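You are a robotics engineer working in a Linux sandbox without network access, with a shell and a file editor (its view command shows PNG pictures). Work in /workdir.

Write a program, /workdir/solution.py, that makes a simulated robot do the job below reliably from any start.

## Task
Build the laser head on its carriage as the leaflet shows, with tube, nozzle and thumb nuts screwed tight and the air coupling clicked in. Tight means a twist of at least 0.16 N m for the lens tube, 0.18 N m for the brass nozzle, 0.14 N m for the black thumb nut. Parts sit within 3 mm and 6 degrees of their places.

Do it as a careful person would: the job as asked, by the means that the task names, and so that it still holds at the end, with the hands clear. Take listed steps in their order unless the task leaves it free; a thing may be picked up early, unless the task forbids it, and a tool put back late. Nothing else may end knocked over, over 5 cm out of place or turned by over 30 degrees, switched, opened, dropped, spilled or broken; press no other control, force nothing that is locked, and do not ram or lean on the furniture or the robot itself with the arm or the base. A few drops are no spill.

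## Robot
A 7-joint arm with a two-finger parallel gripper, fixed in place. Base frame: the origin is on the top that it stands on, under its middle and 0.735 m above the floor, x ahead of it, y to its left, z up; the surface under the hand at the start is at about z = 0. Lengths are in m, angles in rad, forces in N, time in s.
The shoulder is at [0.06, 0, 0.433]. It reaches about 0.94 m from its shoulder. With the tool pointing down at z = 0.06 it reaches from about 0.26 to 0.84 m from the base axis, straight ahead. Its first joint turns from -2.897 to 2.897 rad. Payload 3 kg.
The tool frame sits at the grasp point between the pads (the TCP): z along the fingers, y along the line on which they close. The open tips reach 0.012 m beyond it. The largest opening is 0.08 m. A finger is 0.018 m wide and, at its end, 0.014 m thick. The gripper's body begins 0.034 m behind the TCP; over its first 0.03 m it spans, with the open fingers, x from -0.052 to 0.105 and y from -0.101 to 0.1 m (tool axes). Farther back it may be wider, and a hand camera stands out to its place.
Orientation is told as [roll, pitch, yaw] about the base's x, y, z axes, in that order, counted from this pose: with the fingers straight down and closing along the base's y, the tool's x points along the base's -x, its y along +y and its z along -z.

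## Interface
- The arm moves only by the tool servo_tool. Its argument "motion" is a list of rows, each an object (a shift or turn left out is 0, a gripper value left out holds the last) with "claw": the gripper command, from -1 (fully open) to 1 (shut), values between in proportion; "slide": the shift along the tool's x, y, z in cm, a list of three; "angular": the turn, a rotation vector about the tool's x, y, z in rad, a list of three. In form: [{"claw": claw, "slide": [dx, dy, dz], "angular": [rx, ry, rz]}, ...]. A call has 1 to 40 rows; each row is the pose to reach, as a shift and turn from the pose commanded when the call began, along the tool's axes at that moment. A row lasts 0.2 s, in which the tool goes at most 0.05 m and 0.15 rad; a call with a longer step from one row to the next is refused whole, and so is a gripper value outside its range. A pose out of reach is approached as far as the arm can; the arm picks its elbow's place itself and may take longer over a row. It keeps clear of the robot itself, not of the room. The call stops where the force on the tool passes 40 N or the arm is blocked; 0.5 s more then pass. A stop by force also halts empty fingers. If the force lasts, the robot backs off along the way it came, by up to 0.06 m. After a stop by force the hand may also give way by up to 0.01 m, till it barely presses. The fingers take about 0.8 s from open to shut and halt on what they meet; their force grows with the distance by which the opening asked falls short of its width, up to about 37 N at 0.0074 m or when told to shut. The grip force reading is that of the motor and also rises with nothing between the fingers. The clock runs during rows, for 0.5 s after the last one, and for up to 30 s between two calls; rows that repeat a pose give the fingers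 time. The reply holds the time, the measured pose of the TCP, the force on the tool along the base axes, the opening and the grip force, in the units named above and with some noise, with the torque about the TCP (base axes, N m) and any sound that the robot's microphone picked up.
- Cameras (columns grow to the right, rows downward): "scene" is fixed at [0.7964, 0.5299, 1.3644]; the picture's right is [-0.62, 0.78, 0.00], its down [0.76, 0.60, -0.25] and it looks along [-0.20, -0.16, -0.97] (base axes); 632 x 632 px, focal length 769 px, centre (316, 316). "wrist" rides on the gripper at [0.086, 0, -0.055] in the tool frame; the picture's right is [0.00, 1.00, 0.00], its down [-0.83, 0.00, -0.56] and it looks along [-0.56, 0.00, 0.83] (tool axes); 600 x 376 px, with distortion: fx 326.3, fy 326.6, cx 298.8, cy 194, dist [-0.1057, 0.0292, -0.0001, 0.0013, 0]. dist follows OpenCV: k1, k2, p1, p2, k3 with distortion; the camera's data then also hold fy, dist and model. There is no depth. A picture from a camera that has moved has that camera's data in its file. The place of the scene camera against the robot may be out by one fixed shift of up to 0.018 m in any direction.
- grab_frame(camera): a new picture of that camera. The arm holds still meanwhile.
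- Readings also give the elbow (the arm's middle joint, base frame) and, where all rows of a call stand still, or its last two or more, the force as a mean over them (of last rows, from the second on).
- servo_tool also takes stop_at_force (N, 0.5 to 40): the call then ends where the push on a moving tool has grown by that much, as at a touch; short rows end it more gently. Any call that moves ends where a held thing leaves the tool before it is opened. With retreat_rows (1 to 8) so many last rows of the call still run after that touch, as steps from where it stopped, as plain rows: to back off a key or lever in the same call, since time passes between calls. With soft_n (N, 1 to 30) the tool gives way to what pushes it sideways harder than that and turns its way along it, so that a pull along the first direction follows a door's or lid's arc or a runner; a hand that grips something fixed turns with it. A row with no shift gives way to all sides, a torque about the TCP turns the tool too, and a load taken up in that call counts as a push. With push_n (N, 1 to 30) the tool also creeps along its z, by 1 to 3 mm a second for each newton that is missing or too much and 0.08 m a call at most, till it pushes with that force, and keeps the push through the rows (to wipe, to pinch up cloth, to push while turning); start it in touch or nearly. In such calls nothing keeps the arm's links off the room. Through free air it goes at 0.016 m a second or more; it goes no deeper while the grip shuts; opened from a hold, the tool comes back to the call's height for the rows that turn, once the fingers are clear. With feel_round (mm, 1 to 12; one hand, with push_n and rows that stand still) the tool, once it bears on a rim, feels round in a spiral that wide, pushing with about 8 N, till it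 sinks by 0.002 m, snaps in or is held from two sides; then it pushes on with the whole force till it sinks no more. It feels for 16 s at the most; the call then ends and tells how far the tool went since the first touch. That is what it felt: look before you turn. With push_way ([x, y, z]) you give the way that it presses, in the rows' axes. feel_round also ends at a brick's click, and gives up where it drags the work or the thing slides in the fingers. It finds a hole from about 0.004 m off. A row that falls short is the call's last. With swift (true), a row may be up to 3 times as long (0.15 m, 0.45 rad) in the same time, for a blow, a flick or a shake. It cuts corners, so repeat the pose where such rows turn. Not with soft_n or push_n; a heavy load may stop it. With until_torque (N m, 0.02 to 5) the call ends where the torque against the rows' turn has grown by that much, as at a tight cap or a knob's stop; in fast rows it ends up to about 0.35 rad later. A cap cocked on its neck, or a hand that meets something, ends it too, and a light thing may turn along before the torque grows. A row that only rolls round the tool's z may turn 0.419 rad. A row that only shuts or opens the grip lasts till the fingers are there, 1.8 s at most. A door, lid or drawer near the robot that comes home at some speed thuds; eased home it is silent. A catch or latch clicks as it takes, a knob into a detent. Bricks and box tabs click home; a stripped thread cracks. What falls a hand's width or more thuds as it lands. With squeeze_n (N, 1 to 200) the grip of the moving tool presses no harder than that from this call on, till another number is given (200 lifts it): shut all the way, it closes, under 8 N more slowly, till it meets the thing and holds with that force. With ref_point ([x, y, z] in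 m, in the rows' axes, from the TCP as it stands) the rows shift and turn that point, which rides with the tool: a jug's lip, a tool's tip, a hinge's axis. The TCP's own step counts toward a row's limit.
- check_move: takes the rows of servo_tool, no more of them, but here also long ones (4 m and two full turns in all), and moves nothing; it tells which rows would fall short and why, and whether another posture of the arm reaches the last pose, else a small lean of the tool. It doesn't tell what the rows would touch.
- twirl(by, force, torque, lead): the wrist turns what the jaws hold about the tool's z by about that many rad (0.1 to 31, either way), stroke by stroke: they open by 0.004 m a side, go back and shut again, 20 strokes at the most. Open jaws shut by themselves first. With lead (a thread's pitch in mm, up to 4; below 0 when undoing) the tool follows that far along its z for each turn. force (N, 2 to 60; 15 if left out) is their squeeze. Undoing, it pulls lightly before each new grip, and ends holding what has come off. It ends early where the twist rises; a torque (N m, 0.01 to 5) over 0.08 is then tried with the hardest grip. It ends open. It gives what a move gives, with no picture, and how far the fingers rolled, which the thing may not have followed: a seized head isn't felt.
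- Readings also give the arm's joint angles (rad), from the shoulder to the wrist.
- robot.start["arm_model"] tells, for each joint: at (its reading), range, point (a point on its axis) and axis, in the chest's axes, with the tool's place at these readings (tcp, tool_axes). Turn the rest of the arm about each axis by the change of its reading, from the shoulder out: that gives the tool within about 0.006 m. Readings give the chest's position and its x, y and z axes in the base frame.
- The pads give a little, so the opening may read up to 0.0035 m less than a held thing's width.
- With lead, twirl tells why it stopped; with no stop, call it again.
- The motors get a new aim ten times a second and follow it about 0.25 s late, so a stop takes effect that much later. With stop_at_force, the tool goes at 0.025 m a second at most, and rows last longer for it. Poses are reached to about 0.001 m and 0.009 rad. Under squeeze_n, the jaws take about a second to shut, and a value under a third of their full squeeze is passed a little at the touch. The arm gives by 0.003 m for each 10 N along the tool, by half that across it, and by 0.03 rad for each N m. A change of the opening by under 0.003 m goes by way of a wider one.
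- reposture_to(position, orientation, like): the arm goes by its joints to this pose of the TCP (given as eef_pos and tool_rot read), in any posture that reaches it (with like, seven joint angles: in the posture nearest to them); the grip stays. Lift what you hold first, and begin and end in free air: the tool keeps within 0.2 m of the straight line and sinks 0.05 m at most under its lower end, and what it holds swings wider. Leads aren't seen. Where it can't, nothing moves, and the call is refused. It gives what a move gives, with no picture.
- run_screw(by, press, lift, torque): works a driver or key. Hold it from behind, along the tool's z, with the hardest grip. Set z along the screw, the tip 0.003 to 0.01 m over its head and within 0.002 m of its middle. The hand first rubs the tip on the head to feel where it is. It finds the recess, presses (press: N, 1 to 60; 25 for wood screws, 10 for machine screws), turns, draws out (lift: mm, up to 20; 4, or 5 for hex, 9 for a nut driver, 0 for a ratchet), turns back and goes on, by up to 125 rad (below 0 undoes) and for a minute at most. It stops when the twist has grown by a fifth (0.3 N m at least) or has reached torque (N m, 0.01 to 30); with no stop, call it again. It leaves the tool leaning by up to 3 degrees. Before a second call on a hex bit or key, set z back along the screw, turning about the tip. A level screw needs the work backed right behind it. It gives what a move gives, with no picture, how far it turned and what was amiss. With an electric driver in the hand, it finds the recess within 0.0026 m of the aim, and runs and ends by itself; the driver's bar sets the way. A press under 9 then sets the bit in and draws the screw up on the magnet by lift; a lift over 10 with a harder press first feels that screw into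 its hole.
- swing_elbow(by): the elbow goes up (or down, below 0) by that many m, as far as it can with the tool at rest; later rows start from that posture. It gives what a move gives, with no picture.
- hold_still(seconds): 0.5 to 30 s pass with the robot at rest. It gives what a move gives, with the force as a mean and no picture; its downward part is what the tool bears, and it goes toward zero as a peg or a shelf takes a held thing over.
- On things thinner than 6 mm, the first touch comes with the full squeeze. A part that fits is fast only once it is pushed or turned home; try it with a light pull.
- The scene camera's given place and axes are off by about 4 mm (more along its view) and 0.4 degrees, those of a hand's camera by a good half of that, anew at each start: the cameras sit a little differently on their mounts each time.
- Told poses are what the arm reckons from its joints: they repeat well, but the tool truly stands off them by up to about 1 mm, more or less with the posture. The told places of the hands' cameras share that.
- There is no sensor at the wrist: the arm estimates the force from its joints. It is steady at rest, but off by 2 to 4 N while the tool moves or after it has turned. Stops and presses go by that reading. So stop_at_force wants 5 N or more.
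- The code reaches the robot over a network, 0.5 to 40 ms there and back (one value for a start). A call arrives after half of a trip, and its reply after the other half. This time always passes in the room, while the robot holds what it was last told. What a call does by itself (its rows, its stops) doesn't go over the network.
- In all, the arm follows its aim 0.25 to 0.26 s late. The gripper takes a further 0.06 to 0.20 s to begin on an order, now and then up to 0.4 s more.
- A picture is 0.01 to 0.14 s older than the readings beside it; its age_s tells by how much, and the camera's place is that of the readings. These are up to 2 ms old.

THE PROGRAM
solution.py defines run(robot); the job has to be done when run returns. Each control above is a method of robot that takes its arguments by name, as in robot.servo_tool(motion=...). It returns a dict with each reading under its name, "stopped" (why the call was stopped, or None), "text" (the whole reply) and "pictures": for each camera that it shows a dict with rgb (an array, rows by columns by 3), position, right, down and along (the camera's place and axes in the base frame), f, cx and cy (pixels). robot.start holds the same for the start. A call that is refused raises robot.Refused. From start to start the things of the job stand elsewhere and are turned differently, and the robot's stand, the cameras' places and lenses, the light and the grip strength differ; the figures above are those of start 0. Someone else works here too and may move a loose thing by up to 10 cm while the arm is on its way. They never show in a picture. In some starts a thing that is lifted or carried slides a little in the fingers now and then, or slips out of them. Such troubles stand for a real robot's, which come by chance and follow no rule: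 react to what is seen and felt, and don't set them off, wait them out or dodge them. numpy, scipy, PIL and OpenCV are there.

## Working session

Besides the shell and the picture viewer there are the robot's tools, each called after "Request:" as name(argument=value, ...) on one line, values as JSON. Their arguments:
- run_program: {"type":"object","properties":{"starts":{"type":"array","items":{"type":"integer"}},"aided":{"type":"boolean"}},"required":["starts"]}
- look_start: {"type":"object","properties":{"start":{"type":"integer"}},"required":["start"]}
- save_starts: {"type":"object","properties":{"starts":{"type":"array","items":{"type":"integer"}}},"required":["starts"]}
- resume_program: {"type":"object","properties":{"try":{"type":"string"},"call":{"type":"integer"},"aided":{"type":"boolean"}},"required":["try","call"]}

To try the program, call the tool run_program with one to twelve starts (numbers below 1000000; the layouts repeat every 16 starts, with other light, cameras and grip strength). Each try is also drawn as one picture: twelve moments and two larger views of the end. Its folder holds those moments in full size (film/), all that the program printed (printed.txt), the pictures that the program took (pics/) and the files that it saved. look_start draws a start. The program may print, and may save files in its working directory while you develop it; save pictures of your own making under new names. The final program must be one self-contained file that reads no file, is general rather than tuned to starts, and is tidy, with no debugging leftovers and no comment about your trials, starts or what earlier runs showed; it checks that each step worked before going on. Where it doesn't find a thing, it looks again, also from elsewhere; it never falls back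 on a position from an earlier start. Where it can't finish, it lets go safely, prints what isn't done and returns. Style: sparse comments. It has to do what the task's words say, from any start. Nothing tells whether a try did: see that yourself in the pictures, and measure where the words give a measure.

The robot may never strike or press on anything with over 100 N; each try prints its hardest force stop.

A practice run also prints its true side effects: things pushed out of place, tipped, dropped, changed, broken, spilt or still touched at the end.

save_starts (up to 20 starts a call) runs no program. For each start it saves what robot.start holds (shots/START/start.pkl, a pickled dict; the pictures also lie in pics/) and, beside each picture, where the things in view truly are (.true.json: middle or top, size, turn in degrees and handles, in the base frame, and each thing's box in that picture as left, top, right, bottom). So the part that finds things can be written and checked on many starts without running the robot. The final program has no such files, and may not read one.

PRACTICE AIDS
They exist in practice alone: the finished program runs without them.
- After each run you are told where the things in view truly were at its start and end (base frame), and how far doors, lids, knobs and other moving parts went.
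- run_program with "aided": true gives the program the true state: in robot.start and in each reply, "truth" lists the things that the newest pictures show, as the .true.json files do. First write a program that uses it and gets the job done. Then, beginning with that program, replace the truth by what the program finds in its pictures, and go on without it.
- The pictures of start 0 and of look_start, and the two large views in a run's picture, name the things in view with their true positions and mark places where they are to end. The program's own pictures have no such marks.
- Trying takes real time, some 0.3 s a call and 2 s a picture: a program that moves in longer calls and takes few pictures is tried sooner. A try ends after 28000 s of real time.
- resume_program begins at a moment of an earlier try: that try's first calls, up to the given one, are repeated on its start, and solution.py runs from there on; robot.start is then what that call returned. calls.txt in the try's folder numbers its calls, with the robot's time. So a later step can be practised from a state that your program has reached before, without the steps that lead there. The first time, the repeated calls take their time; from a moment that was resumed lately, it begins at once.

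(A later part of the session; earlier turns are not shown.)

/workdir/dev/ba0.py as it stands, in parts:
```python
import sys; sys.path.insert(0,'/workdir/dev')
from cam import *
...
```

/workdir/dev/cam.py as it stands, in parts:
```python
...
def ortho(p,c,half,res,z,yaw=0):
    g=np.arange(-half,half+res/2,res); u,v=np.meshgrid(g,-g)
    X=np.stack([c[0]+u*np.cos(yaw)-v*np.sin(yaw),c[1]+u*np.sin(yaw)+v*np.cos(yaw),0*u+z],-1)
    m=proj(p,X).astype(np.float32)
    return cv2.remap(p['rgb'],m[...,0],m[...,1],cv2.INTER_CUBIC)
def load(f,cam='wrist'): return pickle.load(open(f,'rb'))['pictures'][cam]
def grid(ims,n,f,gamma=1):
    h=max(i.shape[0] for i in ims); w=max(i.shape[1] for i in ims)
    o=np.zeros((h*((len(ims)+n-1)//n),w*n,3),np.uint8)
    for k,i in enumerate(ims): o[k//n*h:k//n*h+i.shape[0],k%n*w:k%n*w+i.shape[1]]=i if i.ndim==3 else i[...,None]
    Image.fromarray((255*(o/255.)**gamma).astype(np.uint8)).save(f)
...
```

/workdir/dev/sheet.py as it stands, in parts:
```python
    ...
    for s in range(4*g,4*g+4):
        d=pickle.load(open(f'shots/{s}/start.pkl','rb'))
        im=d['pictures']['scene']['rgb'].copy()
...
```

View /workdir/v/a.png

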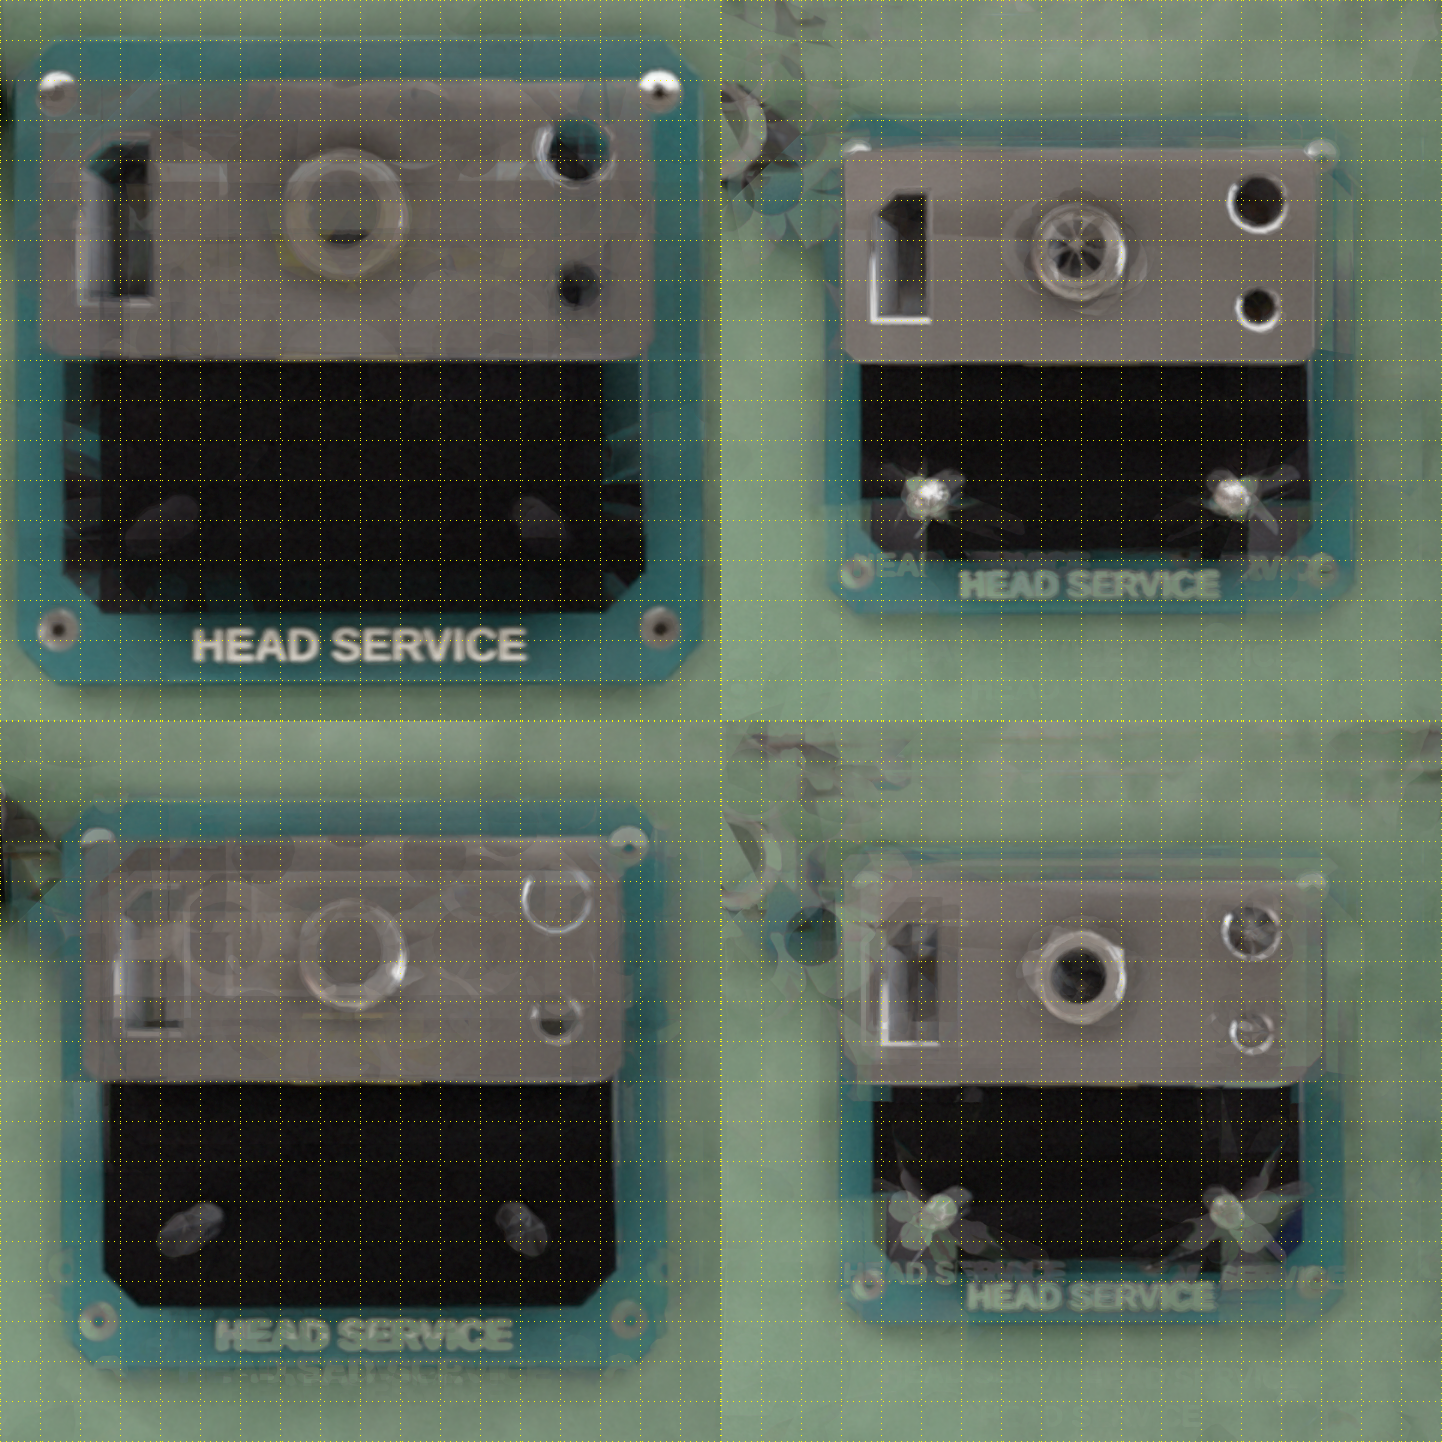

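```bash
cd /workdir; python3 - <<'E'
import sys,json; sys.path.insert(0,'/workdir/dev')
from cam import *
ims=[]
for s in range(16):
    d=pickle.load(open(f'shots/{s}/start.pkl','rb')); m=d['arm_model']
    sh=np.array(m['point'][0])
    T=json.load(open(f'shots/{s}/pics/000_scene.true.json'))['things']
    r=sorted((round(float(np.hypot(*(np.array(t['centre'][:2])-sh[:2]))),3),t['name'].split()[-1]) for t in T if t['name'] not in('leaflet','drilled block'))
    print(s,sh,m['range'][6],r[:2],r[-2:])
    im=ortho(d['pictures']['scene'],[0.35,0.1],0.7,0.004,0.0)
    cv2.circle(im,(int((sh[0]-0.35+0.7)/0.004),int((0.1+0.7-sh[1])/0.004)),3,(255,0,0),-1)
    for rr in (0.2,0.78): cv2.circle(im,(int((sh[0]-0.35+0.7)/0.004),int((0.1+0.7-sh[1])/0.004)),int(rr/0.004),(255,255,0),1)
    cv2.putText(im,str(s),(5,20),0,0.7,(255,0,0),2)
    ims.append(im)
grid(ims,4,'v/a.png',0.8)
E
```

```text
0 [0.06 0.   0.  ] [-3.64774, 2.07694] [(0.239, 'coupling'), (0.246, 'wheel')] [(0.672, 'ring'), (0.843, 'slide')]
1 [0.06 0.   0.  ] [-3.64774, 2.07694] [(0.196, 'nozzle'), (0.311, 'slide')] [(0.688, 'nut'), (0.789, 'spacer')]
2 [0.06 0.   0.  ] [-3.64774, 2.07694] [(0.24, 'nut'), (0.278, 'pointer')] [(0.731, 'tube'), (0.773, 'slide')]
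3 [0.06 0.   0.  ] [-3.64774, 2.07694] [(0.209, 'coupling'), (0.342, 'nut')] [(0.77, 'slide'), (0.814, 'ring')]
4 [0.06 0.   0.  ] [-3.64774, 2.07694] [(0.273, 'wheel'), (0.289, 'spacer')] [(0.729, 'lens'), (0.84, 'nozzle')]
5 [0.06 0.   0.  ] [-3.64774, 2.07694] [(0.293, 'tube'), (0.357, 'ring')] [(0.719, 'wheel'), (0.723, 'nut')]
6 [0.06 0.   0.  ] [-3.64774, 2.07694] [(0.202, 'coupling'), (0.232, 'nut')] [(0.699, 'ring'), (0.719, 'slide')]
7 [0.06 0.   0.  ] [-3.64774, 2.07694] [(0.232, 'nut'), (0.255, 'coupling')] [(0.763, 'lens'), (0.818, 'tube')]
8 [0.06 0.   0.  ] [-3.64774, 2.07694] [(0.274, 'nut'), (0.343, 'spacer')] [(0.769, 'lens'), (0.784, 'nozzle')]
9 [0.06 0.   0.  ] [-3.64774, 2.07694] [(0.173, 'spacer'), (0.291, 'spacer')] [(0.732, 'slide'), (0.753, 'lens')]
10 [0.06 0.   0.  ] [-3.64774, 2.07694] [(0.2, 'spacer'), (0.326, 'nut')] [(0.769, 'lens'), (0.801, 'slide')]
11 [0.06 0.   0.  ] [-3.64774, 2.07694] [(0.128, 'pointer'), (0.181, 'spacer')] [(0.733, 'slide'), (0.74, 'ring')]
12 [0.06 0.   0.  ] [-3.64774, 2.07694] [(0.117, 'wheel'), (0.272, 'coupling')] [(0.674, 'ring'), (0.675, 'slide')]
13 [0.06 0.   0.  ] [-3.64774, 2.07694] [(0.162, 'nut'), (0.235, 'spacer')] [(0.764, 'tube'), (0.766, 'slide')]
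14 [0.06 0.   0.  ] [-3.64774, 2.07694] [(0.249, 'nut'), (0.32, 'pointer')] [(0.67, 'ring'), (0.836, 'tube')]
15 [0.06 0.   0.  ] [-3.64774, 2.07694] [(0.204, 'spacer'), (0.357, 'spacer')] [(0.722, 'tube'), (0.751, 'slide')]
```

View /workdir/v/a.png

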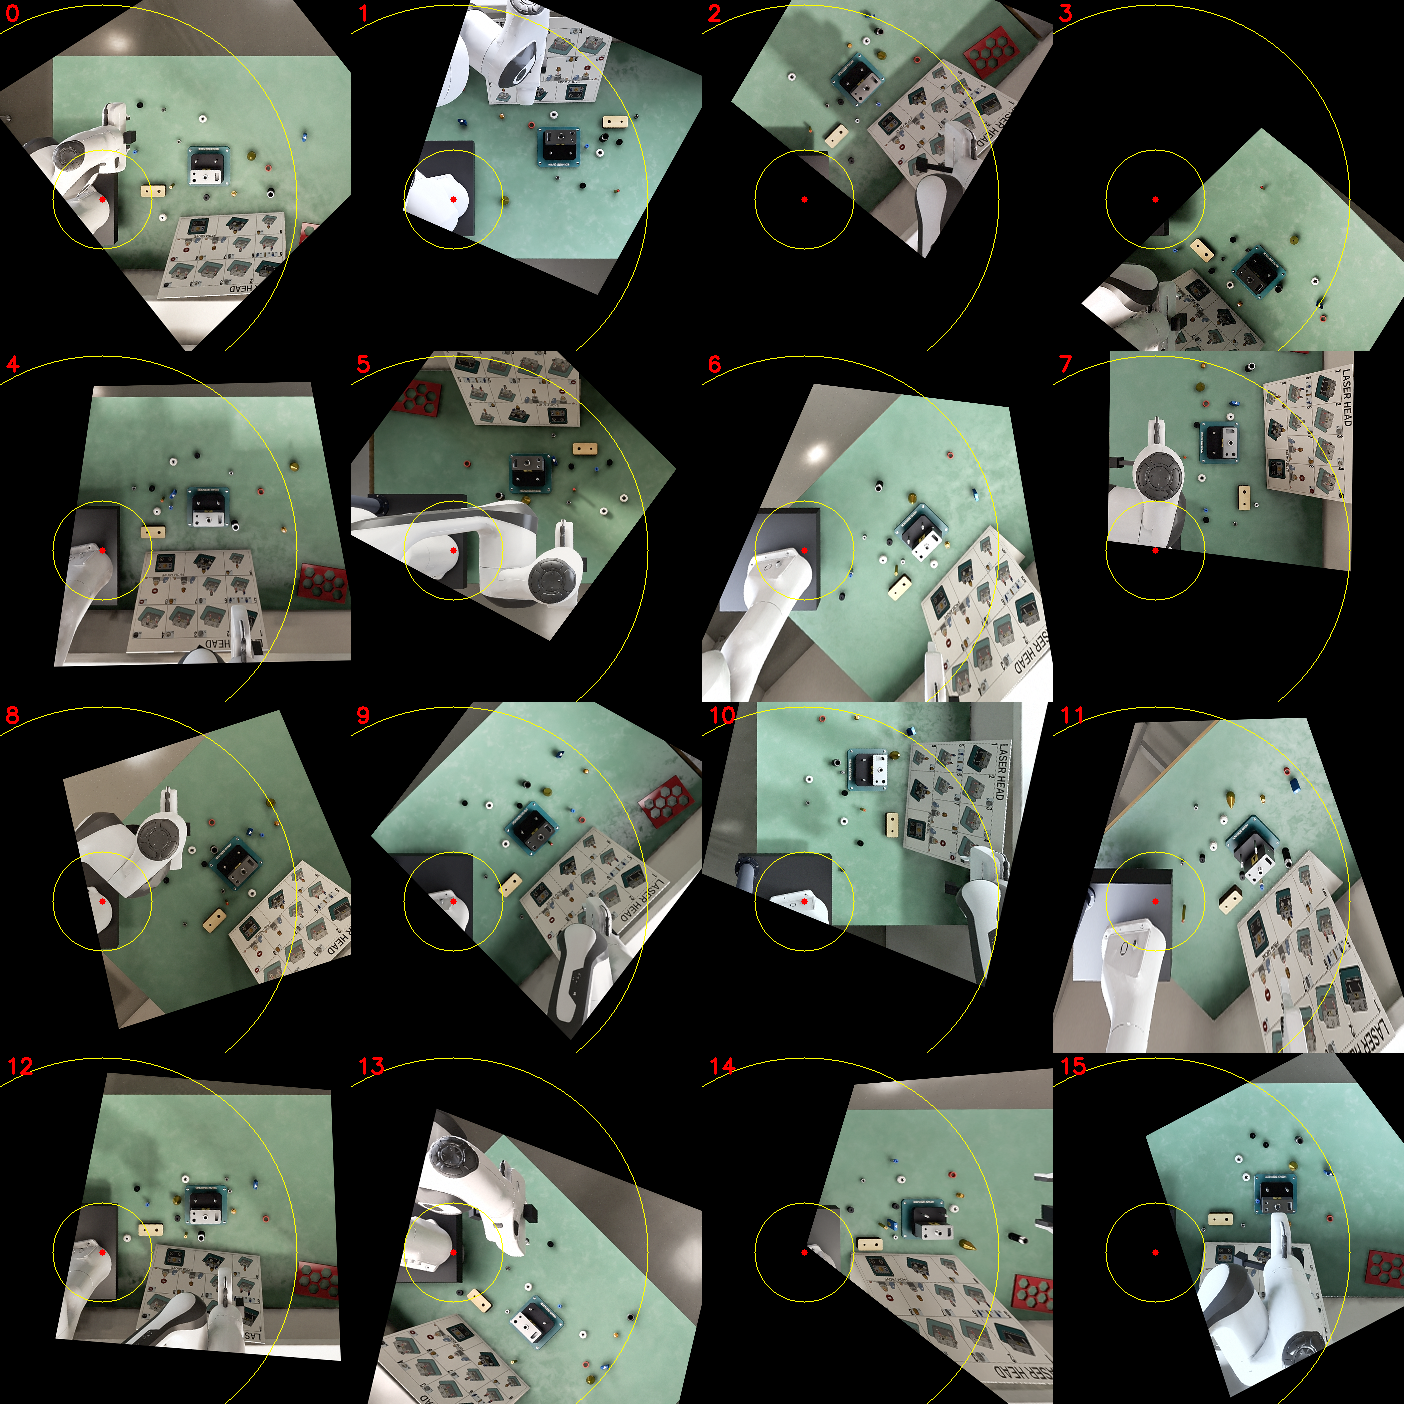

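```bash
cd /workdir; cat > dev/base1.py <<'E'
import numpy as np, pickle
from scipy.spatial.transform import Rotation as Rot
R0=np.diag([-1.,1.,-1.])
def rot(r,p,y): return Rot.from_euler('xyz',[r,p,y]).as_matrix()@R0
def cl(w): return float(np.clip(1-w/0.04,-1,1))
class A:
    def __init__(s,robot):
        s.r=robot; s.last=robot.start; s.claw=None; s.n=0
    @property
    def p(s): return np.array(s.last['eef_pos'])
    @property
    def R(s): return rot(*s.last['tool_rot'])
    def pr(s,tag=''):
        l=s.last; extra=[x for x in l['text'].split('\n') if not any(x.startswith(k) for k in ('time','eef_pos','tool_rot','force','ft_torque','opening','grasp_force','joint','elbow','chest'))]
        print(tag,l['time'],l['eef_pos'],l['tool_rot'],'F',l['force'],l['ft_torque'],'o',l['opening'],l['grasp_force'],l['stopped'] or '',extra or '')
    def go(s,p=None,R=None,w=None,v=0.04,av=0.14,hold=0,**kw):
        p=s.p if p is None else np.array(p,float); R=s.R if R is None else R
        d=s.R.T@(p-s.p); a=Rot.from_matrix(s.R.T@R).as_rotvec()
        n=int(max(1,np.ceil(np.linalg.norm(d)/v),np.ceil(np.linalg.norm(a)/av)))
        rows=[dict(slide=(d*100*min(k,n)/n).tolist(),angular=(a*min(k,n)/n).tolist()) for k in range(1,n+1+hold)]
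        if w is not None:
            for r in rows: r['claw']=cl(w)
        s.last=s.r.servo_tool(motion=rows,**kw)
        return s.last
    def do(s,name,**kw):
        s.last=getattr(s.r,name)(**kw); s.pr(name); return s.last
    def exact(s,p,R):
        for k in range(3):
            s.go(p,R,hold=1)
            if np.linalg.norm(s.p-p)<0.00025: break
        print('  exact',k,((s.p-p)*1000).round(1))
    def shot(s,name,cam='wrist',show=None):
        r=s.r.grab_frame(camera=cam); r['state']={k:v for k,v in s.last.items() if k!='pictures'}
        pickle.dump(r,open(name+'.pkl','wb'))
        if show: print('   truth',[(t['centre'],t['yaw'],t['tilt'],t['foot_top_z']) for t in r['truth'] if show in t['name'] and np.linalg.norm(np.array(t['centre'])-s.p)<0.12])
        return r
E
cat dev/base1.py > solution.py; cat >> solution.py <<'E'
def run(robot):
    a=A(robot)
    O=np.array([0.4792,0.1855,0]); C=lambda x,y,z:O+[-x,-y,z]
    R=rot(0,0,-np.pi/2)
    a.go([0.5,0.25,0.2],R); a.pr(); print(a.last['joint angles'])
    a.do('swing_elbow',by=0.3); print(a.last['joint angles'])
    def pick(name,xy,z,wid,sq=15):
        a.go([*xy,0.11],R,w=wid+0.016); a.exact([*xy,0.05],R); a.go([*xy,z],R,v=0.015,hold=1); a.pr('down')
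        a.go(w=0,squeeze_n=sq); a.pr('grip'); a.go([*xy,0.11],R); a.pr('up'); a.shot(name+'_held',show=name[:-1])
    def place(name,xy,z0,z1,wid):
        a.go([*xy,0.11],R); a.exact([*xy,z0],R); a.shot(name+'_over',show=name[:-1])
        a.go([*xy,z1],R,v=0.005,stop_at_force=8); a.pr('touch'); a.shot(name+'_in',show=name[:-1])
    def leave(name,wid):
        a.go(w=wid+0.008); a.pr('open'); a.go(a.p*[1,1,0]+[0,0,0.11],R); a.shot(name+'_done',show=name[:-1])
    pick('spacer1',[0.573+0.002,0.322],0.0135,0.016); place('spacer1',C(-0.038,-0.034,0)[:2],0.085,0.035,0.016); leave('spacer1',0.016)
    pick('wheel1',[0.341,0.369+0.002],0.0135,0.03); place('wheel1',C(-0.038,-0.034,0)[:2],0.085,0.035,0.03); leave('wheel1',0.03)
    pick('nut1',[0.436,0.393-0.002],0.0135,0.024); place('nut1',C(-0.038,-0.034,0)[:2],0.085,0.035,0.024)
    a.do('twirl',by=20,force=15,torque=0.2,lead=1.5); print(a.last['joint angles']); a.shot('nut1_tw',show='nut')
    a.go(a.p*[1,1,0]+[0,0,0.11]); a.shot('nut1_done',show='nut')
E
```

```text
(no output)
```

Request:
run_program(starts=[4], aided=true)

```text
start 4: the program ran to its end; ended at 114 s after 57 calls; force stops 0; side effects: none; picture: runs/005_start4/film.png
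truly, at the start (base frame, m): blue mirror slide middle [0.342, 0.242, 0.018], turned 141.0 degrees; red dot pointer middle [0.299, 0.221, 0.017], turned -26.0 degrees; mounted lens middle [0.783, 0.095, 0.008], turned 45.0 degrees; red seal ring middle [0.691, 0.248, 0.004], turned 167.0 degrees; steel spacer middle [0.573, 0.322, 0.005], turned -20.0 degrees; white guide wheel middle [0.274, 0.17, 0.006], turned -123.0 degrees; steel spacer middle [0.182, 0.262, 0.005], turned -82.0 degrees; white guide wheel middle [0.341, 0.369, 0.006], turned 159.0 degrees; air coupling middle [0.333, 0.191, 0.015], turned -60.0 degrees; lens tube middle [0.586, 0.119, 0.018], turned 24.0 degrees; brass nozzle middle [0.825, 0.347, 0.021], turned -57.0 degrees; black thumb nut middle [0.436, 0.393, 0.007], turned -140.0 degrees; black thumb nut middle [0.255, 0.262, 0.007], turned -18.0 degrees; leaflet middle [0.44, -0.085, 0.133], turned -179.0 degrees
truly, at the end (base frame, m): blue mirror slide middle [0.342, 0.242, 0.018], turned 141.0 degrees; red dot pointer middle [0.299, 0.221, 0.017], turned -26.0 degrees; mounted lens middle [0.783, 0.095, 0.008], turned 45.0 degrees; red seal ring middle [0.691, 0.248, 0.004], turned 167.0 degrees; white guide wheel middle [0.274, 0.17, 0.006], turned -123.0 degrees; steel spacer middle [0.182, 0.262, 0.005], turned -82.0 degrees; white guide wheel middle [0.518, 0.22, 0.05], turned 164.0 degrees; air coupling middle [0.333, 0.191, 0.015], turned -60.0 degrees; lens tube middle [0.586, 0.119, 0.018], turned 24.0 degrees; brass nozzle middle [0.825, 0.347, 0.021], turned -57.0 degrees; black thumb nut middle [0.518, 0.22, 0.066], turned 15.0 degrees; black thumb nut middle [0.255, 0.262, 0.007], turned -18.0 degrees; drilled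 block middle [0.26, 0.09, 0.008], turned 180.0 degrees; leaflet middle [0.44, -0.085, 0.133], turned -179.0 degrees
[0.16, -0.14, -0.03] o 0.0462 0.0  
grip 30.3 [0.3402, 0.3712, 0.0133] [0.0, -0.004, -1.574] F [-0.1, -0.7, 1.1] [0.15, -0.11, -0.07] o 0.0291 15.0  ['mean force: [-0.14, -0.54, 1.0]']
up 31.4 [0.3421, 0.3704, 0.1105] [0.0, 0.005, -1.566] F [0.0, 0.6, -0.2] [0.09, -0.07, 0.03] o 0.0291 14.9  
   truth [([0.342, 0.368, 0.103], 159.0, 0, [0.097, 0.108])]
  exact 2 [-0.2  0.1  0.4]
   truth [([0.517, 0.217, 0.078], 159.0, 0, [0.072, 0.083])]
touch 38.0 [0.5179, 0.2211, 0.0615] [0.007, 0.0, -1.567] F [0.9, 3.2, 0.0] [-0.03, -0.12, -0.12] o 0.0288 13.5 stopped in row 7: the force on the tool changed by as much as was asked; the commanded pose now lies on the row's line, as far along as the tool got ["stopped in row 7: the force on the tool changed by as much as was asked; the commanded pose now lies on the row's line, as far along as the tool got"]
   truth [([0.518, 0.22, 0.054], 165.0, 7, [0.046, 0.062])]
open 39.4 [0.5173, 0.2194, 0.0621] [-0.004, 0.0, -1.567] F [1.1, 0.9, 0.0] [-0.12, -0.1, -0.16] o 0.0378 0.1  ['mean force: [1.25, 1.6, -0.06]']
   truth [([0.518, 0.22, 0.05], 164.0, 0, [0.044, 0.055])]
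  exact 2 [-0.5  0.4 -0.7]
down 46.2 [0.4357, 0.3909, 0.0141] [-0.004, 0.0, -1.571] F [-0.1, 0.0, 1.1] [0.04, -0.21, 0.01] o 0.0397 0.1  
grip 47.8 [0.4356, 0.391, 0.0141] [-0.004, 0.0, -1.571] F [0.1, 0.1, 1.1] [-0.01, -0.22, -0.04] o 0.0232 14.6  ['mean force: [0.02, 0.12, 1.14]']
up 48.9 [0.436, 0.3903, 0.1101] [-0.004, 0.0, -1.571] F [0.5, -0.2, -0.1] [-0.03, -0.24, -0.27] o 0.0232 15.0  
   truth [([0.436, 0.392, 0.103], -140.0, 1, [0.096, 0.109])]
  exact 2 [ 0.   0.4 -0.5]
   truth [([0.517, 0.222, 0.077], -139.0, 1, [0.07, 0.084])]
touch 54.5 [0.5179, 0.2201, 0.0755] [0.0, -0.002, -1.569] F [-0.2, -0.3, -0.2] [-0.15, -0.22, -0.11] o 0.0229 14.5 stopped in row 3: the force on the tool changed by as much as was asked; the commanded pose now lies on the row's line, as far along as the tool got ["stopped in row 3: the force on the tool changed by as much as was asked; the commanded pose now lies on the row's line, as far along as the tool got"]
   truth [([0.518, 0.22, 0.068], -135.0, 0, [0.062, 0.075])]
twirl 113.3 [0.5179, 0.2197, 0.0751] [0.002, 0.014, -2.114] F [-0.1, 1.5, -1.4] [-0.2, 0.01, -0.13] o 0.036 0.1  ['mean force: [-0.24, 1.62, -1.42]', 'fingers rolled: 16.232', 'strokes: 6']
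[0.93, 0.703, -0.37, 2.229, 0.819, 0.33, 1.967]
   truth [([0.518, 0.22, 0.066], 15.0, 0, [0.059, 0.072])]
   truth [([0.518, 0.22, 0.066], 15.0, 0, [0.059, 0.072])]
```

```bash
cd /workdir; cat runs/005*/printed.txt
```

```text
 3.0 [0.5003, 0.2501, 0.2003] [-0.005, 0.0, -1.577] F [-0.1, -0.1, 0.4] [0.06, 0.08, -0.21] o 0.08 0.0  
[0.56, 0.295, -0.04, 2.374, 0.03, 0.478, 2.073]
swing_elbow 3.8 [0.5, 0.2504, 0.2001] [-0.003, 0.0, -1.574] F [0.2, -0.3, 0.0] [-0.06, -0.08, -0.35] o 0.08 0.0  ['out of reach, approached as far as the arm can: row 1']
[0.559, 0.295, -0.038, 2.374, 0.028, 0.476, 2.07]
  exact 2 [ 0.5  0.3 -0.3]
down 9.6 [0.5738, 0.3212, 0.0128] [0.0, -0.002, -1.574] F [-0.4, 0.4, 1.6] [0.21, -0.15, -0.15] o 0.0322 0.1  
grip 11.1 [0.574, 0.3213, 0.0129] [0.0, -0.002, -1.574] F [-0.2, 0.9, 1.4] [-0.03, -0.11, -0.12] o 0.0152 14.7  ['mean force: [-0.26, 0.88, 1.37]']
up 12.2 [0.5754, 0.3215, 0.11] [-0.005, 0.003, -1.565] F [0.3, 1.2, -0.4] [-0.07, -0.03, -0.24] o 0.0152 15.0  
   truth [([0.576, 0.322, 0.102], -18.0, 0, [0.097, 0.107])]
  exact 2 [-0.2 -0.2  0.5]
   truth [([0.517, 0.22, 0.078], -19.0, 0, [0.073, 0.083])]
touch 18.8 [0.5179, 0.2194, 0.0465] [0.003, 0.002, -1.572] F [-1.0, -0.3, 1.8] [-0.12, -0.21, -0.11] o 0.0152 15.2 stopped in row 10: the force on the tool changed by as much as was asked; the commanded pose now lies on the row's line, as far along as the tool got ["stopped in row 10: the force on the tool changed by as much as was asked; the commanded pose now lies on the row's line, as far along as the tool got"]
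   truth [([0.518, 0.22, 0.039], -17.0, 0, [0.034, 0.044])]
open 20.3 [0.518, 0.2195, 0.0465] [0.003, 0.002, -1.572] F [-0.4, 0.0, 1.4] [0.05, -0.18, -0.08] o 0.0242 0.0  ['mean force: [-0.46, -0.02, 1.47]']
   truth [([0.518, 0.22, 0.039], -17.0, 0, [0.034, 0.044])]
  exact 2 [ 0.1 -0.2 -0.3]
down 28.8 [0.3403, 0.3712, 0.0135] [0.0, -0.002, -1.574] F [-0.1, -0.4, 0.8] [0.16, -0.14, -0.03] o 0.0462 0.0  
grip 30.3 [0.3402, 0.3712, 0.0133] [0.0, -0.004, -1.574] F [-0.1, -0.7, 1.1] [0.15, -0.11, -0.07] o 0.0291 15.0  ['mean force: [-0.14, -0.54, 1.0]']
up 31.4 [0.3421, 0.3704, 0.1105] [0.0, 0.005, -1.566] F [0.0, 0.6, -0.2] [0.09, -0.07, 0.03] o 0.0291 14.9  
   truth [([0.342, 0.368, 0.103], 159.0, 0, [0.097, 0.108])]
  exact 2 [-0.2  0.1  0.4]
   truth [([0.517, 0.217, 0.078], 159.0, 0, [0.072, 0.083])]
touch 38.0 [0.5179, 0.2211, 0.0615] [0.007, 0.0, -1.567] F [0.9, 3.2, 0.0] [-0.03, -0.12, -0.12] o 0.0288 13.5 stopped in row 7: the force on the tool changed by as much as was asked; the commanded pose now lies on the row's line, as far along as the tool got ["stopped in row 7: the force on the tool changed by as much as was asked; the commanded pose now lies on the row's line, as far along as the tool got"]
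   truth [([0.518, 0.22, 0.054], 165.0, 7, [0.046, 0.062])]
open 39.4 [0.5173, 0.2194, 0.0621] [-0.004, 0.0, -1.567] F [1.1, 0.9, 0.0] [-0.12, -0.1, -0.16] o 0.0378 0.1  ['mean force: [1.25, 1.6, -0.06]']
   truth [([0.518, 0.22, 0.05], 164.0, 0, [0.044, 0.055])]
  exact 2 [-0.5  0.4 -0.7]
down 46.2 [0.4357, 0.3909, 0.0141] [-0.004, 0.0, -1.571] F [-0.1, 0.0, 1.1] [0.04, -0.21, 0.01] o 0.0397 0.1  
grip 47.8 [0.4356, 0.391, 0.0141] [-0.004, 0.0, -1.571] F [0.1, 0.1, 1.1] [-0.01, -0.22, -0.04] o 0.0232 14.6  ['mean force: [0.02, 0.12, 1.14]']
up 48.9 [0.436, 0.3903, 0.1101] [-0.004, 0.0, -1.571] F [0.5, -0.2, -0.1] [-0.03, -0.24, -0.27] o 0.0232 15.0  
   truth [([0.436, 0.392, 0.103], -140.0, 1, [0.096, 0.109])]
  exact 2 [ 0.   0.4 -0.5]
   truth [([0.517, 0.222, 0.077], -139.0, 1, [0.07, 0.084])]
touch 54.5 [0.5179, 0.2201, 0.0755] [0.0, -0.002, -1.569] F [-0.2, -0.3, -0.2] [-0.15, -0.22, -0.11] o 0.0229 14.5 stopped in row 3: the force on the tool changed by as much as was asked; the commanded pose now lies on the row's line, as far along as the tool got ["stopped in row 3: the force on the tool changed by as much as was asked; the commanded pose now lies on the row's line, as far along as the tool got"]
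   truth [([0.518, 0.22, 0.068], -135.0, 0, [0.062, 0.075])]
twirl 113.3 [0.5179, 0.2197, 0.0751] [0.002, 0.014, -2.114] F [-0.1, 1.5, -1.4] [-0.2, 0.01, -0.13] o 0.036 0.1  ['mean force: [-0.24, 1.62, -1.42]', 'fingers rolled: 16.232', 'strokes: 6']
[0.93, 0.703, -0.37, 2.229, 0.819, 0.33, 1.967]
   truth [([0.518, 0.22, 0.066], 15.0, 0, [0.059, 0.072])]
   truth [([0.518, 0.22, 0.066], 15.0, 0, [0.059, 0.072])]
```

```bash
cd /workdir; tail -5 runs/005*/calls.txt; sed -i 's/^R0=np.diag/_log=open("log.txt","w")\ndef print(*a): _log.write(" ".join(str(x) for x in a)+"\\n"); _log.flush()\nR0=np.diag/; s/l\[.stopped.\] or ..,extra or ../[x[:110] for x in extra if not x.startswith("mean")] or ""/' dev/base1.py
cat dev/base1.py > solution.py; cat >> solution.py <<'E'
def run(robot):
    a=A(robot); a.do('hold_still',seconds=0.5)
    O=np.array([0.4792,0.1855,0]); C=lambda x,y,z:O+[-x,-y,z]
    for k in range(3):
        r=a.do('twirl',by=20,force=15,torque=0.2,lead=1.25); a.shot('nut1_tw',show='nut')
        if r['stopped'] or r['fingers rolled']<12: break
    print(r.keys())
    a.go(a.p*[1,1,0]+[0,0,0.13])
    def pick(name,xy,z,wid,R,sq=15,R2=None):
        a.go([*xy,0.13],R,w=wid+0.012); a.exact([*xy,0.06],R); a.go([*xy,z],R,v=0.015,hold=1); a.pr('down')
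        a.go(w=0,squeeze_n=sq); a.pr('grip'); a.go([*xy,0.14],R); a.pr('up'); a.shot(name+'_held',show=name[:-1])
    def place(name,xy,z0,z1,R):
        a.go([*xy,0.14],R); a.exact([*xy,z0],R); a.shot(name+'_over',show=name[:-1])
        a.go([*xy,z1],R,v=0.005,stop_at_force=8); a.pr('touch'); a.shot(name+'_in',show=name[:-1])
    def leave(name,wid):
        a.go(w=wid+0.008); a.pr('open'); a.go(a.p*[1,1,0]+[0,0,0.14]); a.shot(name+'_done',show=name[:-1])
    Y=lambda d:rot(0,0,np.radians(d))
    pick('pointer1',[0.299,0.221],0.03,0.012,Y(45)); place('pointer1',C(0.0445,0.039,0)[:2],0.10,0.055,Y(90)); leave('pointer1',0.012)
    pick('coupling1',[0.333,0.191],0.03,0.015,Y(110)); place('coupling1',C(0.0445,0.013,0)[:2],0.10,0.055,Y(90))
    a.go(push_n=15,hold=10); a.pr('push'); a.shot('cp',show='coupling')
    a.go(push_n=28,hold=10); a.pr('push'); a.shot('cp2',show='coupling')
    leave('coupling1',0.015)
    pick('slide1',[0.342,0.242],0.033,0.012,Y(51)); place('slide1',C(-0.0445,0.026,0)[:2],0.105,0.055,Y(90)); leave('slide1',0.012)
    pick('tube1',[0.586,0.119],0.026,0.030,Y(0)); place('tube1',C(0,0.026,0)[:2],0.105,0.06,Y(90))
    for k in range(3):
        r=a.do('twirl',by=20,force=15,torque=0.22,lead=1.5); a.shot('tube_tw',show='tube')
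        if r['stopped'] or r['fingers rolled']<12: break
    a.go(a.p*[1,1,0]+[0,0,0.14]); a.shot('tube_done',show='tube')
E
```

```text
53 54.5 s grab_frame
54 113.3 s twirl
55 113.3 s grab_frame
56 114.1 s servo_tool
57 114.1 s grab_frame
```

Request:
resume_program(try="runs/005_start4", call=54, aided=true)

```text
start 4: the program ran to its end; ended at 388 s after 84 calls; force stops 0; side effects: none; picture: runs/006_start4/film.png
truly, at the start (base frame, m): blue mirror slide middle [0.342, 0.242, 0.018], turned 141.0 degrees; red dot pointer middle [0.299, 0.221, 0.017], turned -26.0 degrees; mounted lens middle [0.783, 0.095, 0.008], turned 45.0 degrees; red seal ring middle [0.691, 0.248, 0.004], turned 167.0 degrees; steel spacer middle [0.573, 0.322, 0.005], turned -20.0 degrees; white guide wheel middle [0.274, 0.17, 0.006], turned -123.0 degrees; steel spacer middle [0.182, 0.262, 0.005], turned -82.0 degrees; white guide wheel middle [0.341, 0.369, 0.006], turned 159.0 degrees; air coupling middle [0.333, 0.191, 0.015], turned -60.0 degrees; lens tube middle [0.586, 0.119, 0.018], turned 24.0 degrees; brass nozzle middle [0.825, 0.347, 0.021], turned -57.0 degrees; black thumb nut middle [0.436, 0.393, 0.007], turned -140.0 degrees; black thumb nut middle [0.255, 0.262, 0.007], turned -18.0 degrees; leaflet middle [0.44, -0.085, 0.133], turned -179.0 degrees
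truly, at the end (base frame, m): blue mirror slide middle [0.524, 0.16, 0.06], turned 180.0 degrees; red dot pointer middle [0.436, 0.147, 0.059], turned 19.0 degrees; mounted lens middle [0.783, 0.095, 0.008], turned 45.0 degrees; red seal ring middle [0.691, 0.248, 0.004], turned 167.0 degrees; steel spacer middle [0.518, 0.22, 0.039], turned -17.0 degrees; white guide wheel middle [0.274, 0.17, 0.006], turned -123.0 degrees; steel spacer middle [0.182, 0.262, 0.005], turned -82.0 degrees; white guide wheel middle [0.518, 0.22, 0.05], turned 164.0 degrees; air coupling middle [0.436, 0.173, 0.065], turned -79.0 degrees; lens tube middle [0.48, 0.16, 0.078], turned 114.0 degrees; brass nozzle middle [0.825, 0.347, 0.021], turned -57.0 degrees; black thumb nut middle [0.518, 0.22, 0.062], turned -160.0 degrees; black thumb nut middle [0.255, 0.262, 0.007], turned -18.0 degrees; leaflet middle [0.44, -0.085, 0.133], turned -179.0 degrees; drilled block middle [0.26, 0.09, 0.008], turned 180.0 degrees
```

```bash
cd /workdir; cat runs/006*/log.txt | cut -c1-260
```

```text
hold_still 114.3 [0.5178, 0.2196, 0.0753] [0.002, 0.014, -2.113] F [-0.1, 1.3, -1.4] [-0.13, 0.02, -0.14] o 0.036 0.0 
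twirl 184.3 [0.5178, 0.22, 0.0724] [0.008, 0.024, -2.126] F [-0.3, 0.8, -0.8] [-0.05, -0.07, -0.19] o 0.036 0.1 ['fingers rolled: 18.85', 'strokes: 7']
   truth [([0.518, 0.22, 0.063], 14.0, 0, [0.056, 0.069])]
twirl 209.3 [0.5178, 0.2196, 0.072] [0.016, 0.01, -1.483] F [-0.1, 0.8, -0.4] [0.06, 0.04, -0.15] o 0.0366 0.1 ['fingers rolled: 2.618', 'strokes: 3', 'stopped: the twist at the wrist rose to the torque asked for']
   truth [([0.518, 0.22, 0.062], -160.0, 0, [0.056, 0.069])]
dict_keys(['stopped', 'text', 'time', 'eef_pos', 'tool_rot', 'force', 'mean force', 'ft_torque', 'opening', 'grasp_force', 'joint angles', 'elbow', 'chest position', 'chest axes', 'fingers rolled', 'strokes', 'truth', 'pictures'])
  exact 2 [-0.4 -0.2  0.8]
down 218.4 [0.2994, 0.2208, 0.0294] [-0.002, 0.0, 0.791] F [-2.1, 1.0, -1.0] [0.08, -0.03, 0.26] o 0.0236 0.1 
grip 220.0 [0.2995, 0.2213, 0.0295] [0.004, 0.005, 0.792] F [-2.2, 0.3, -2.1] [0.05, -0.07, -0.03] o 0.0112 14.0 
up 221.1 [0.2982, 0.2204, 0.1398] [-0.003, -0.002, 0.782] F [-1.0, 0.0, -2.1] [0.06, 0.08, 0.05] o 0.0112 14.2 
   truth [([0.298, 0.221, 0.127], -27.0, 0, [0.11, 0.144])]
  exact 2 [-0.1  0.2  0.6]
   truth [([0.434, 0.147, 0.088], 18.0, 0, [0.071, 0.105])]
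touch 228.1 [0.4356, 0.147, 0.0724] [0.002, 0.003, 1.578] F [0.0, 1.9, 1.6] [0.04, -0.07, 0.04] o 0.0112 14.1 ['stopped in row 8: the force on the tool changed by as much as was asked; the commanded pose now lies on the ro']
   truth [([0.436, 0.147, 0.06], 19.0, 0, [0.043, 0.077])]
open 229.1 [0.4345, 0.1469, 0.0724] [0.002, 0.003, 1.578] F [-0.5, 0.9, 1.3] [0.04, 0.09, -0.07] o 0.0201 0.1 
   truth [([0.436, 0.147, 0.059], 19.0, 0, [0.042, 0.076])]
  exact 2 [-0.5 -0.5 -0.2]
down 235.5 [0.3327, 0.1911, 0.0296] [0.002, -0.005, 1.918] F [0.1, -0.1, 1.6] [0.12, 0.01, 0.18] o 0.0273 0.0 
grip 237.0 [0.3327, 0.1911, 0.0296] [0.002, -0.005, 1.918] F [0.2, -0.3, 1.7] [0.15, 0.03, 0.16] o 0.0139 14.6 
up 238.3 [0.3334, 0.1912, 0.1407] [-0.002, -0.004, 1.927] F [-0.8, 0.6, 1.0] [0.05, -0.05, 0.11] o 0.0139 15.3 
   truth [([0.333, 0.191, 0.125], -60.0, 0, [0.111, 0.14])]
  exact 2 [-0.5  0.7  0.6]
   truth [([0.434, 0.173, 0.086], -80.0, 0, [0.071, 0.1])]
touch 243.9 [0.4355, 0.173, 0.0844] [-0.002, -0.004, 1.573] F [2.7, 1.7, -1.1] [-0.07, -0.17, 0.24] o 0.0139 15.3 ['stopped in row 6: the force on the tool changed by as much as was asked; the commanded pose now lies on the ro']
   truth [([0.436, 0.173, 0.07], -80.0, 2, [0.055, 0.084])]
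push 246.6 [0.4362, 0.1733, 0.0777] [-0.004, -0.004, 1.574] F [-1.2, -2.2, 13.3] [0.14, -0.18, 0.11] o 0.0139 15.2 ['heard: snap']
   truth [([0.436, 0.173, 0.065], -80.0, 1, [0.05, 0.079])]
push 249.4 [0.436, 0.1736, 0.0724] [-0.002, -0.002, 1.574] F [-4.8, -0.5, 26.2] [0.17, 0.36, 0.07] o 0.0143 14.2 
   truth [([0.436, 0.173, 0.065], -79.0, 0, [0.05, 0.079])]
open 251.2 [0.4361, 0.1736, 0.0724] [-0.002, 0.0, 1.574] F [-0.5, 0.2, 1.2] [-0.04, -0.2, -0.1] o 0.0232 0.1 
   truth [([0.436, 0.173, 0.065], -79.0, 0, [0.05, 0.079])]
  exact 2 [ 0.3 -0.3  0.2]
down 258.1 [0.3414, 0.2423, 0.0325] [-0.002, -0.007, 0.89] F [-0.1, 0.8, 1.6] [-0.11, -0.2, 0.05] o 0.0232 0.1 
grip 259.5 [0.3414, 0.2423, 0.0325] [-0.002, -0.009, 0.89] F [-0.3, 0.7, 1.5] [-0.06, -0.29, -0.02] o 0.0118 12.4 
up 260.6 [0.3423, 0.2421, 0.1406] [-0.002, 0.0, 0.889] F [-0.1, 0.5, -1.3] [0.09, -0.07, 0.14] o 0.0118 12.9 
   truth [([0.342, 0.242, 0.126], 141.0, 1, [0.108, 0.144])]
  exact 2 [-0.5 -0.4 -0.2]
   truth [([0.523, 0.159, 0.09], 180.0, 1, [0.072, 0.109])]
touch 267.1 [0.5238, 0.1599, 0.0745] [-0.003, 0.002, 1.57] F [-0.8, -0.3, 0.3] [0.05, -0.14, 0.11] o 0.0118 13.2 ['stopped in row 8: the force on the tool changed by as much as was asked; the commanded pose now lies on the ro']
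   truth [([0.524, 0.16, 0.06], 180.0, 0, [0.042, 0.078])]
open 268.0 [0.5237, 0.1599, 0.0744] [-0.003, 0.002, 1.569] F [-0.7, -0.3, -0.2] [-0.07, -0.16, 0.07] o 0.0198 0.0 
   truth [([0.524, 0.16, 0.06], 180.0, 0, [0.042, 0.078])]
  exact 2 [-0.5 -0.5  0.2]
down 276.2 [0.5864, 0.1195, 0.0255] [-0.002, 0.0, -0.005] F [-1.4, 0.0, 1.2] [-0.06, -0.14, -0.07] o 0.0418 0.0 
grip 277.5 [0.5864, 0.1194, 0.0254] [-0.002, 0.0, -0.005] F [-1.8, -0.1, 1.7] [-0.04, -0.24, 0.03] o 0.0295 15.3 
up 278.6 [0.5859, 0.1187, 0.1403] [0.0, 0.002, 0.003] F [0.2, 0.0, 0.0] [-0.12, 0.05, -0.1] o 0.0295 15.1 
   truth [([0.586, 0.119, 0.133], 24.0, 0, [0.115, 0.151])]
  exact 1 [ 0.   0.1 -0.1]
   truth [([0.479, 0.159, 0.098], 114.0, 0, [0.08, 0.116])]
touch 285.0 [0.48, 0.1598, 0.0877] [-0.002, 0.005, 1.574] F [5.3, 0.6, -4.2] [0.26, 0.16, 0.1] o 0.0288 13.6 ['stopped in row 5: the force on the tool changed by as much as was asked; the commanded pose now lies on the ro']
   truth [([0.48, 0.16, 0.082], 105.0, 0, [0.064, 0.1])]
twirl 351.0 [0.48, 0.1601, 0.0847] [-0.004, -0.002, -2.274] F [0.8, -0.3, 2.5] [-0.1, -0.16, -0.36] o 0.045 0.0 ['fingers rolled: 19.548', 'strokes: 7']
   truth [([0.48, 0.16, 0.079], 65.0, 0, [0.061, 0.097])]
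twirl 386.6 [0.4806, 0.1598, 0.0831] [0.0, 0.007, -0.342] F [1.2, 0.0, 0.2] [-0.17, 0.21, -0.37] o 0.045 0.0 ['fingers rolled: 4.992', 'strokes: 4', 'stopped: the twist at the wrist rose to the torque asked for']
   truth [([0.48, 0.16, 0.078], 114.0, 0, [0.06, 0.096])]
   truth [([0.48, 0.16, 0.078], 114.0, 0, [0.06, 0.096])]
```

```bash
cd /workdir; tail -2 runs/006*/calls.txt
cat dev/base1.py > solution.py; cat >> solution.py <<'E'
def run(robot):
    a=A(robot); a.do('hold_still',seconds=0.5)
    O=np.array([0.4798,0.1858,0]); C=lambda x,y,z:O+[-x,-y,z]
    def pick(name,xy,z,wid,R,sq=15,R2=None):
        a.go([*xy,0.10],R,w=wid+0.012); a.go([*xy,0.06],R); a.shot(name+'_see'); a.go([*xy,z],R,v=0.015,hold=1); a.pr('down')
        a.go(w=0,squeeze_n=sq); a.pr('grip'); a.go([*xy,0.08],R); a.pr('up'); a.shot(name+'_held',show=name[:-1])
    def place(name,xy,z0,z1,R):
        a.go([*xy,0.15],R); a.exact([*xy,z0],R); a.shot(name+'_over',show=name[:-1])
        a.go([*xy,z1],R,v=0.005,stop_at_force=8); a.pr('touch'); a.shot(name+'_in',show=name[:-1])
    def leave(name,wid):
        a.go(w=wid+0.008); a.pr('open'); a.go(a.p*[1,1,0]+[0,0,0.15]); a.shot(name+'_done',show=name[:-1])
    Y=lambda d,p=0:rot(0,np.radians(p),np.radians(d))
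    a.go([0.7,0.15,0.15],Y(0))
    pick('lens1',[0.783,0.095],0.021,0.02,Y(0)); a.go([0.7,0.12,0.15]); place('lens1',C(0,0.026,0)[:2],0.13,0.09,Y(90)); leave('lens1',0.02)
    a.go([0.65,0.22,0.15],Y(20))
    pick('ring1',[0.691,0.248],0.0135,0.025,Y(20)); a.go([0.66,0.22,0.15]); place('ring1',C(0,0.026,0)[:2],0.13,0.09,Y(90)); leave('ring1',0.025)
    a.go([0.65,0.28,0.15],Y(120)); a.go([0.7,0.3,0.12],Y(204,25)); print(a.last['joint angles'])
    pick('nozzle1',[0.825,0.347],0.018,0.035,Y(204,25)); print(a.last['joint angles'])
    a.go([0.68,0.28,0.06]); a.go([0.68,0.28,0.024]); a.go([0.68,0.28,0.01],v=0.005,stop_at_force=6); a.pr('set'); leave('nozzle1',0.035)
    a.go([0.68,0.28,0.12],Y(100))
    pick('nozzle2',[0.68,0.28],0.015,0.035,Y(100)); a.go([0.66,0.22,0.15]); place('nozzle2',C(0,0.026,0)[:2],0.13,0.09,Y(90))
    for k in range(3):
        r=a.do('twirl',by=25,force=15,torque=0.2,lead=1.0); a.shot('noz_tw',show='nozzle')
        if 'rose' in r['text']: break
    for t in (0.2,0.3,0.4,0.5,0.65,0.8,1.0,1.3):
        r=a.do('twirl',by=2,force=15,torque=t,lead=1.0); print(t,r['text'].split('\n')[-3:]); a.shot('noz_tw',show='nozzle')
    a.go(a.p*[1,1,0]+[0,0,0.17]); a.shot('noz_done',show='nozzle')
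E
```

```text
137 387.6 s servo_tool
138 387.6 s grab_frame
```

Request:
resume_program(try="runs/006_start4", call=137, aided=true)

```text
start 4: the program ran to its end; ended at 479 s after 92 calls; force stops 0; side effects: none; picture: runs/007_start4/film.png
truly, at the start (base frame, m): blue mirror slide middle [0.342, 0.242, 0.018], turned 141.0 degrees; red dot pointer middle [0.299, 0.221, 0.017], turned -26.0 degrees; mounted lens middle [0.783, 0.095, 0.008], turned 45.0 degrees; red seal ring middle [0.691, 0.248, 0.004], turned 167.0 degrees; steel spacer middle [0.573, 0.322, 0.005], turned -20.0 degrees; white guide wheel middle [0.274, 0.17, 0.006], turned -123.0 degrees; steel spacer middle [0.182, 0.262, 0.005], turned -82.0 degrees; white guide wheel middle [0.341, 0.369, 0.006], turned 159.0 degrees; air coupling middle [0.333, 0.191, 0.015], turned -60.0 degrees; lens tube middle [0.586, 0.119, 0.018], turned 24.0 degrees; brass nozzle middle [0.825, 0.347, 0.021], turned -57.0 degrees; black thumb nut middle [0.436, 0.393, 0.007], turned -140.0 degrees; black thumb nut middle [0.255, 0.262, 0.007], turned -18.0 degrees; leaflet middle [0.44, -0.085, 0.133], turned -179.0 degrees
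truly, at the end (base frame, m): blue mirror slide middle [0.524, 0.16, 0.06], turned 180.0 degrees; red dot pointer middle [0.436, 0.147, 0.059], turned 19.0 degrees; mounted lens middle [0.481, 0.162, 0.1], turned 141.0 degrees; red seal ring middle [0.481, 0.161, 0.109], turned -123.0 degrees; steel spacer middle [0.518, 0.22, 0.039], turned -17.0 degrees; white guide wheel middle [0.274, 0.17, 0.006], turned -123.0 degrees; steel spacer middle [0.182, 0.262, 0.005], turned -82.0 degrees; white guide wheel middle [0.518, 0.22, 0.05], turned 164.0 degrees; air coupling middle [0.436, 0.173, 0.065], turned -79.0 degrees; lens tube middle [0.48, 0.16, 0.078], turned 114.0 degrees; brass nozzle middle [0.789, 0.43, 0.013], turned 89.0 degrees; black thumb nut middle [0.518, 0.22, 0.062], turned -160.0 degrees; black thumb nut middle [0.255, 0.262, 0.007], turned -18.0 degrees; leaflet middle [0.44, -0.085, 0.133], turned -179.0 degrees; drilled block middle [0.26, 0.09, 0.008], turned 180.0 degrees
```

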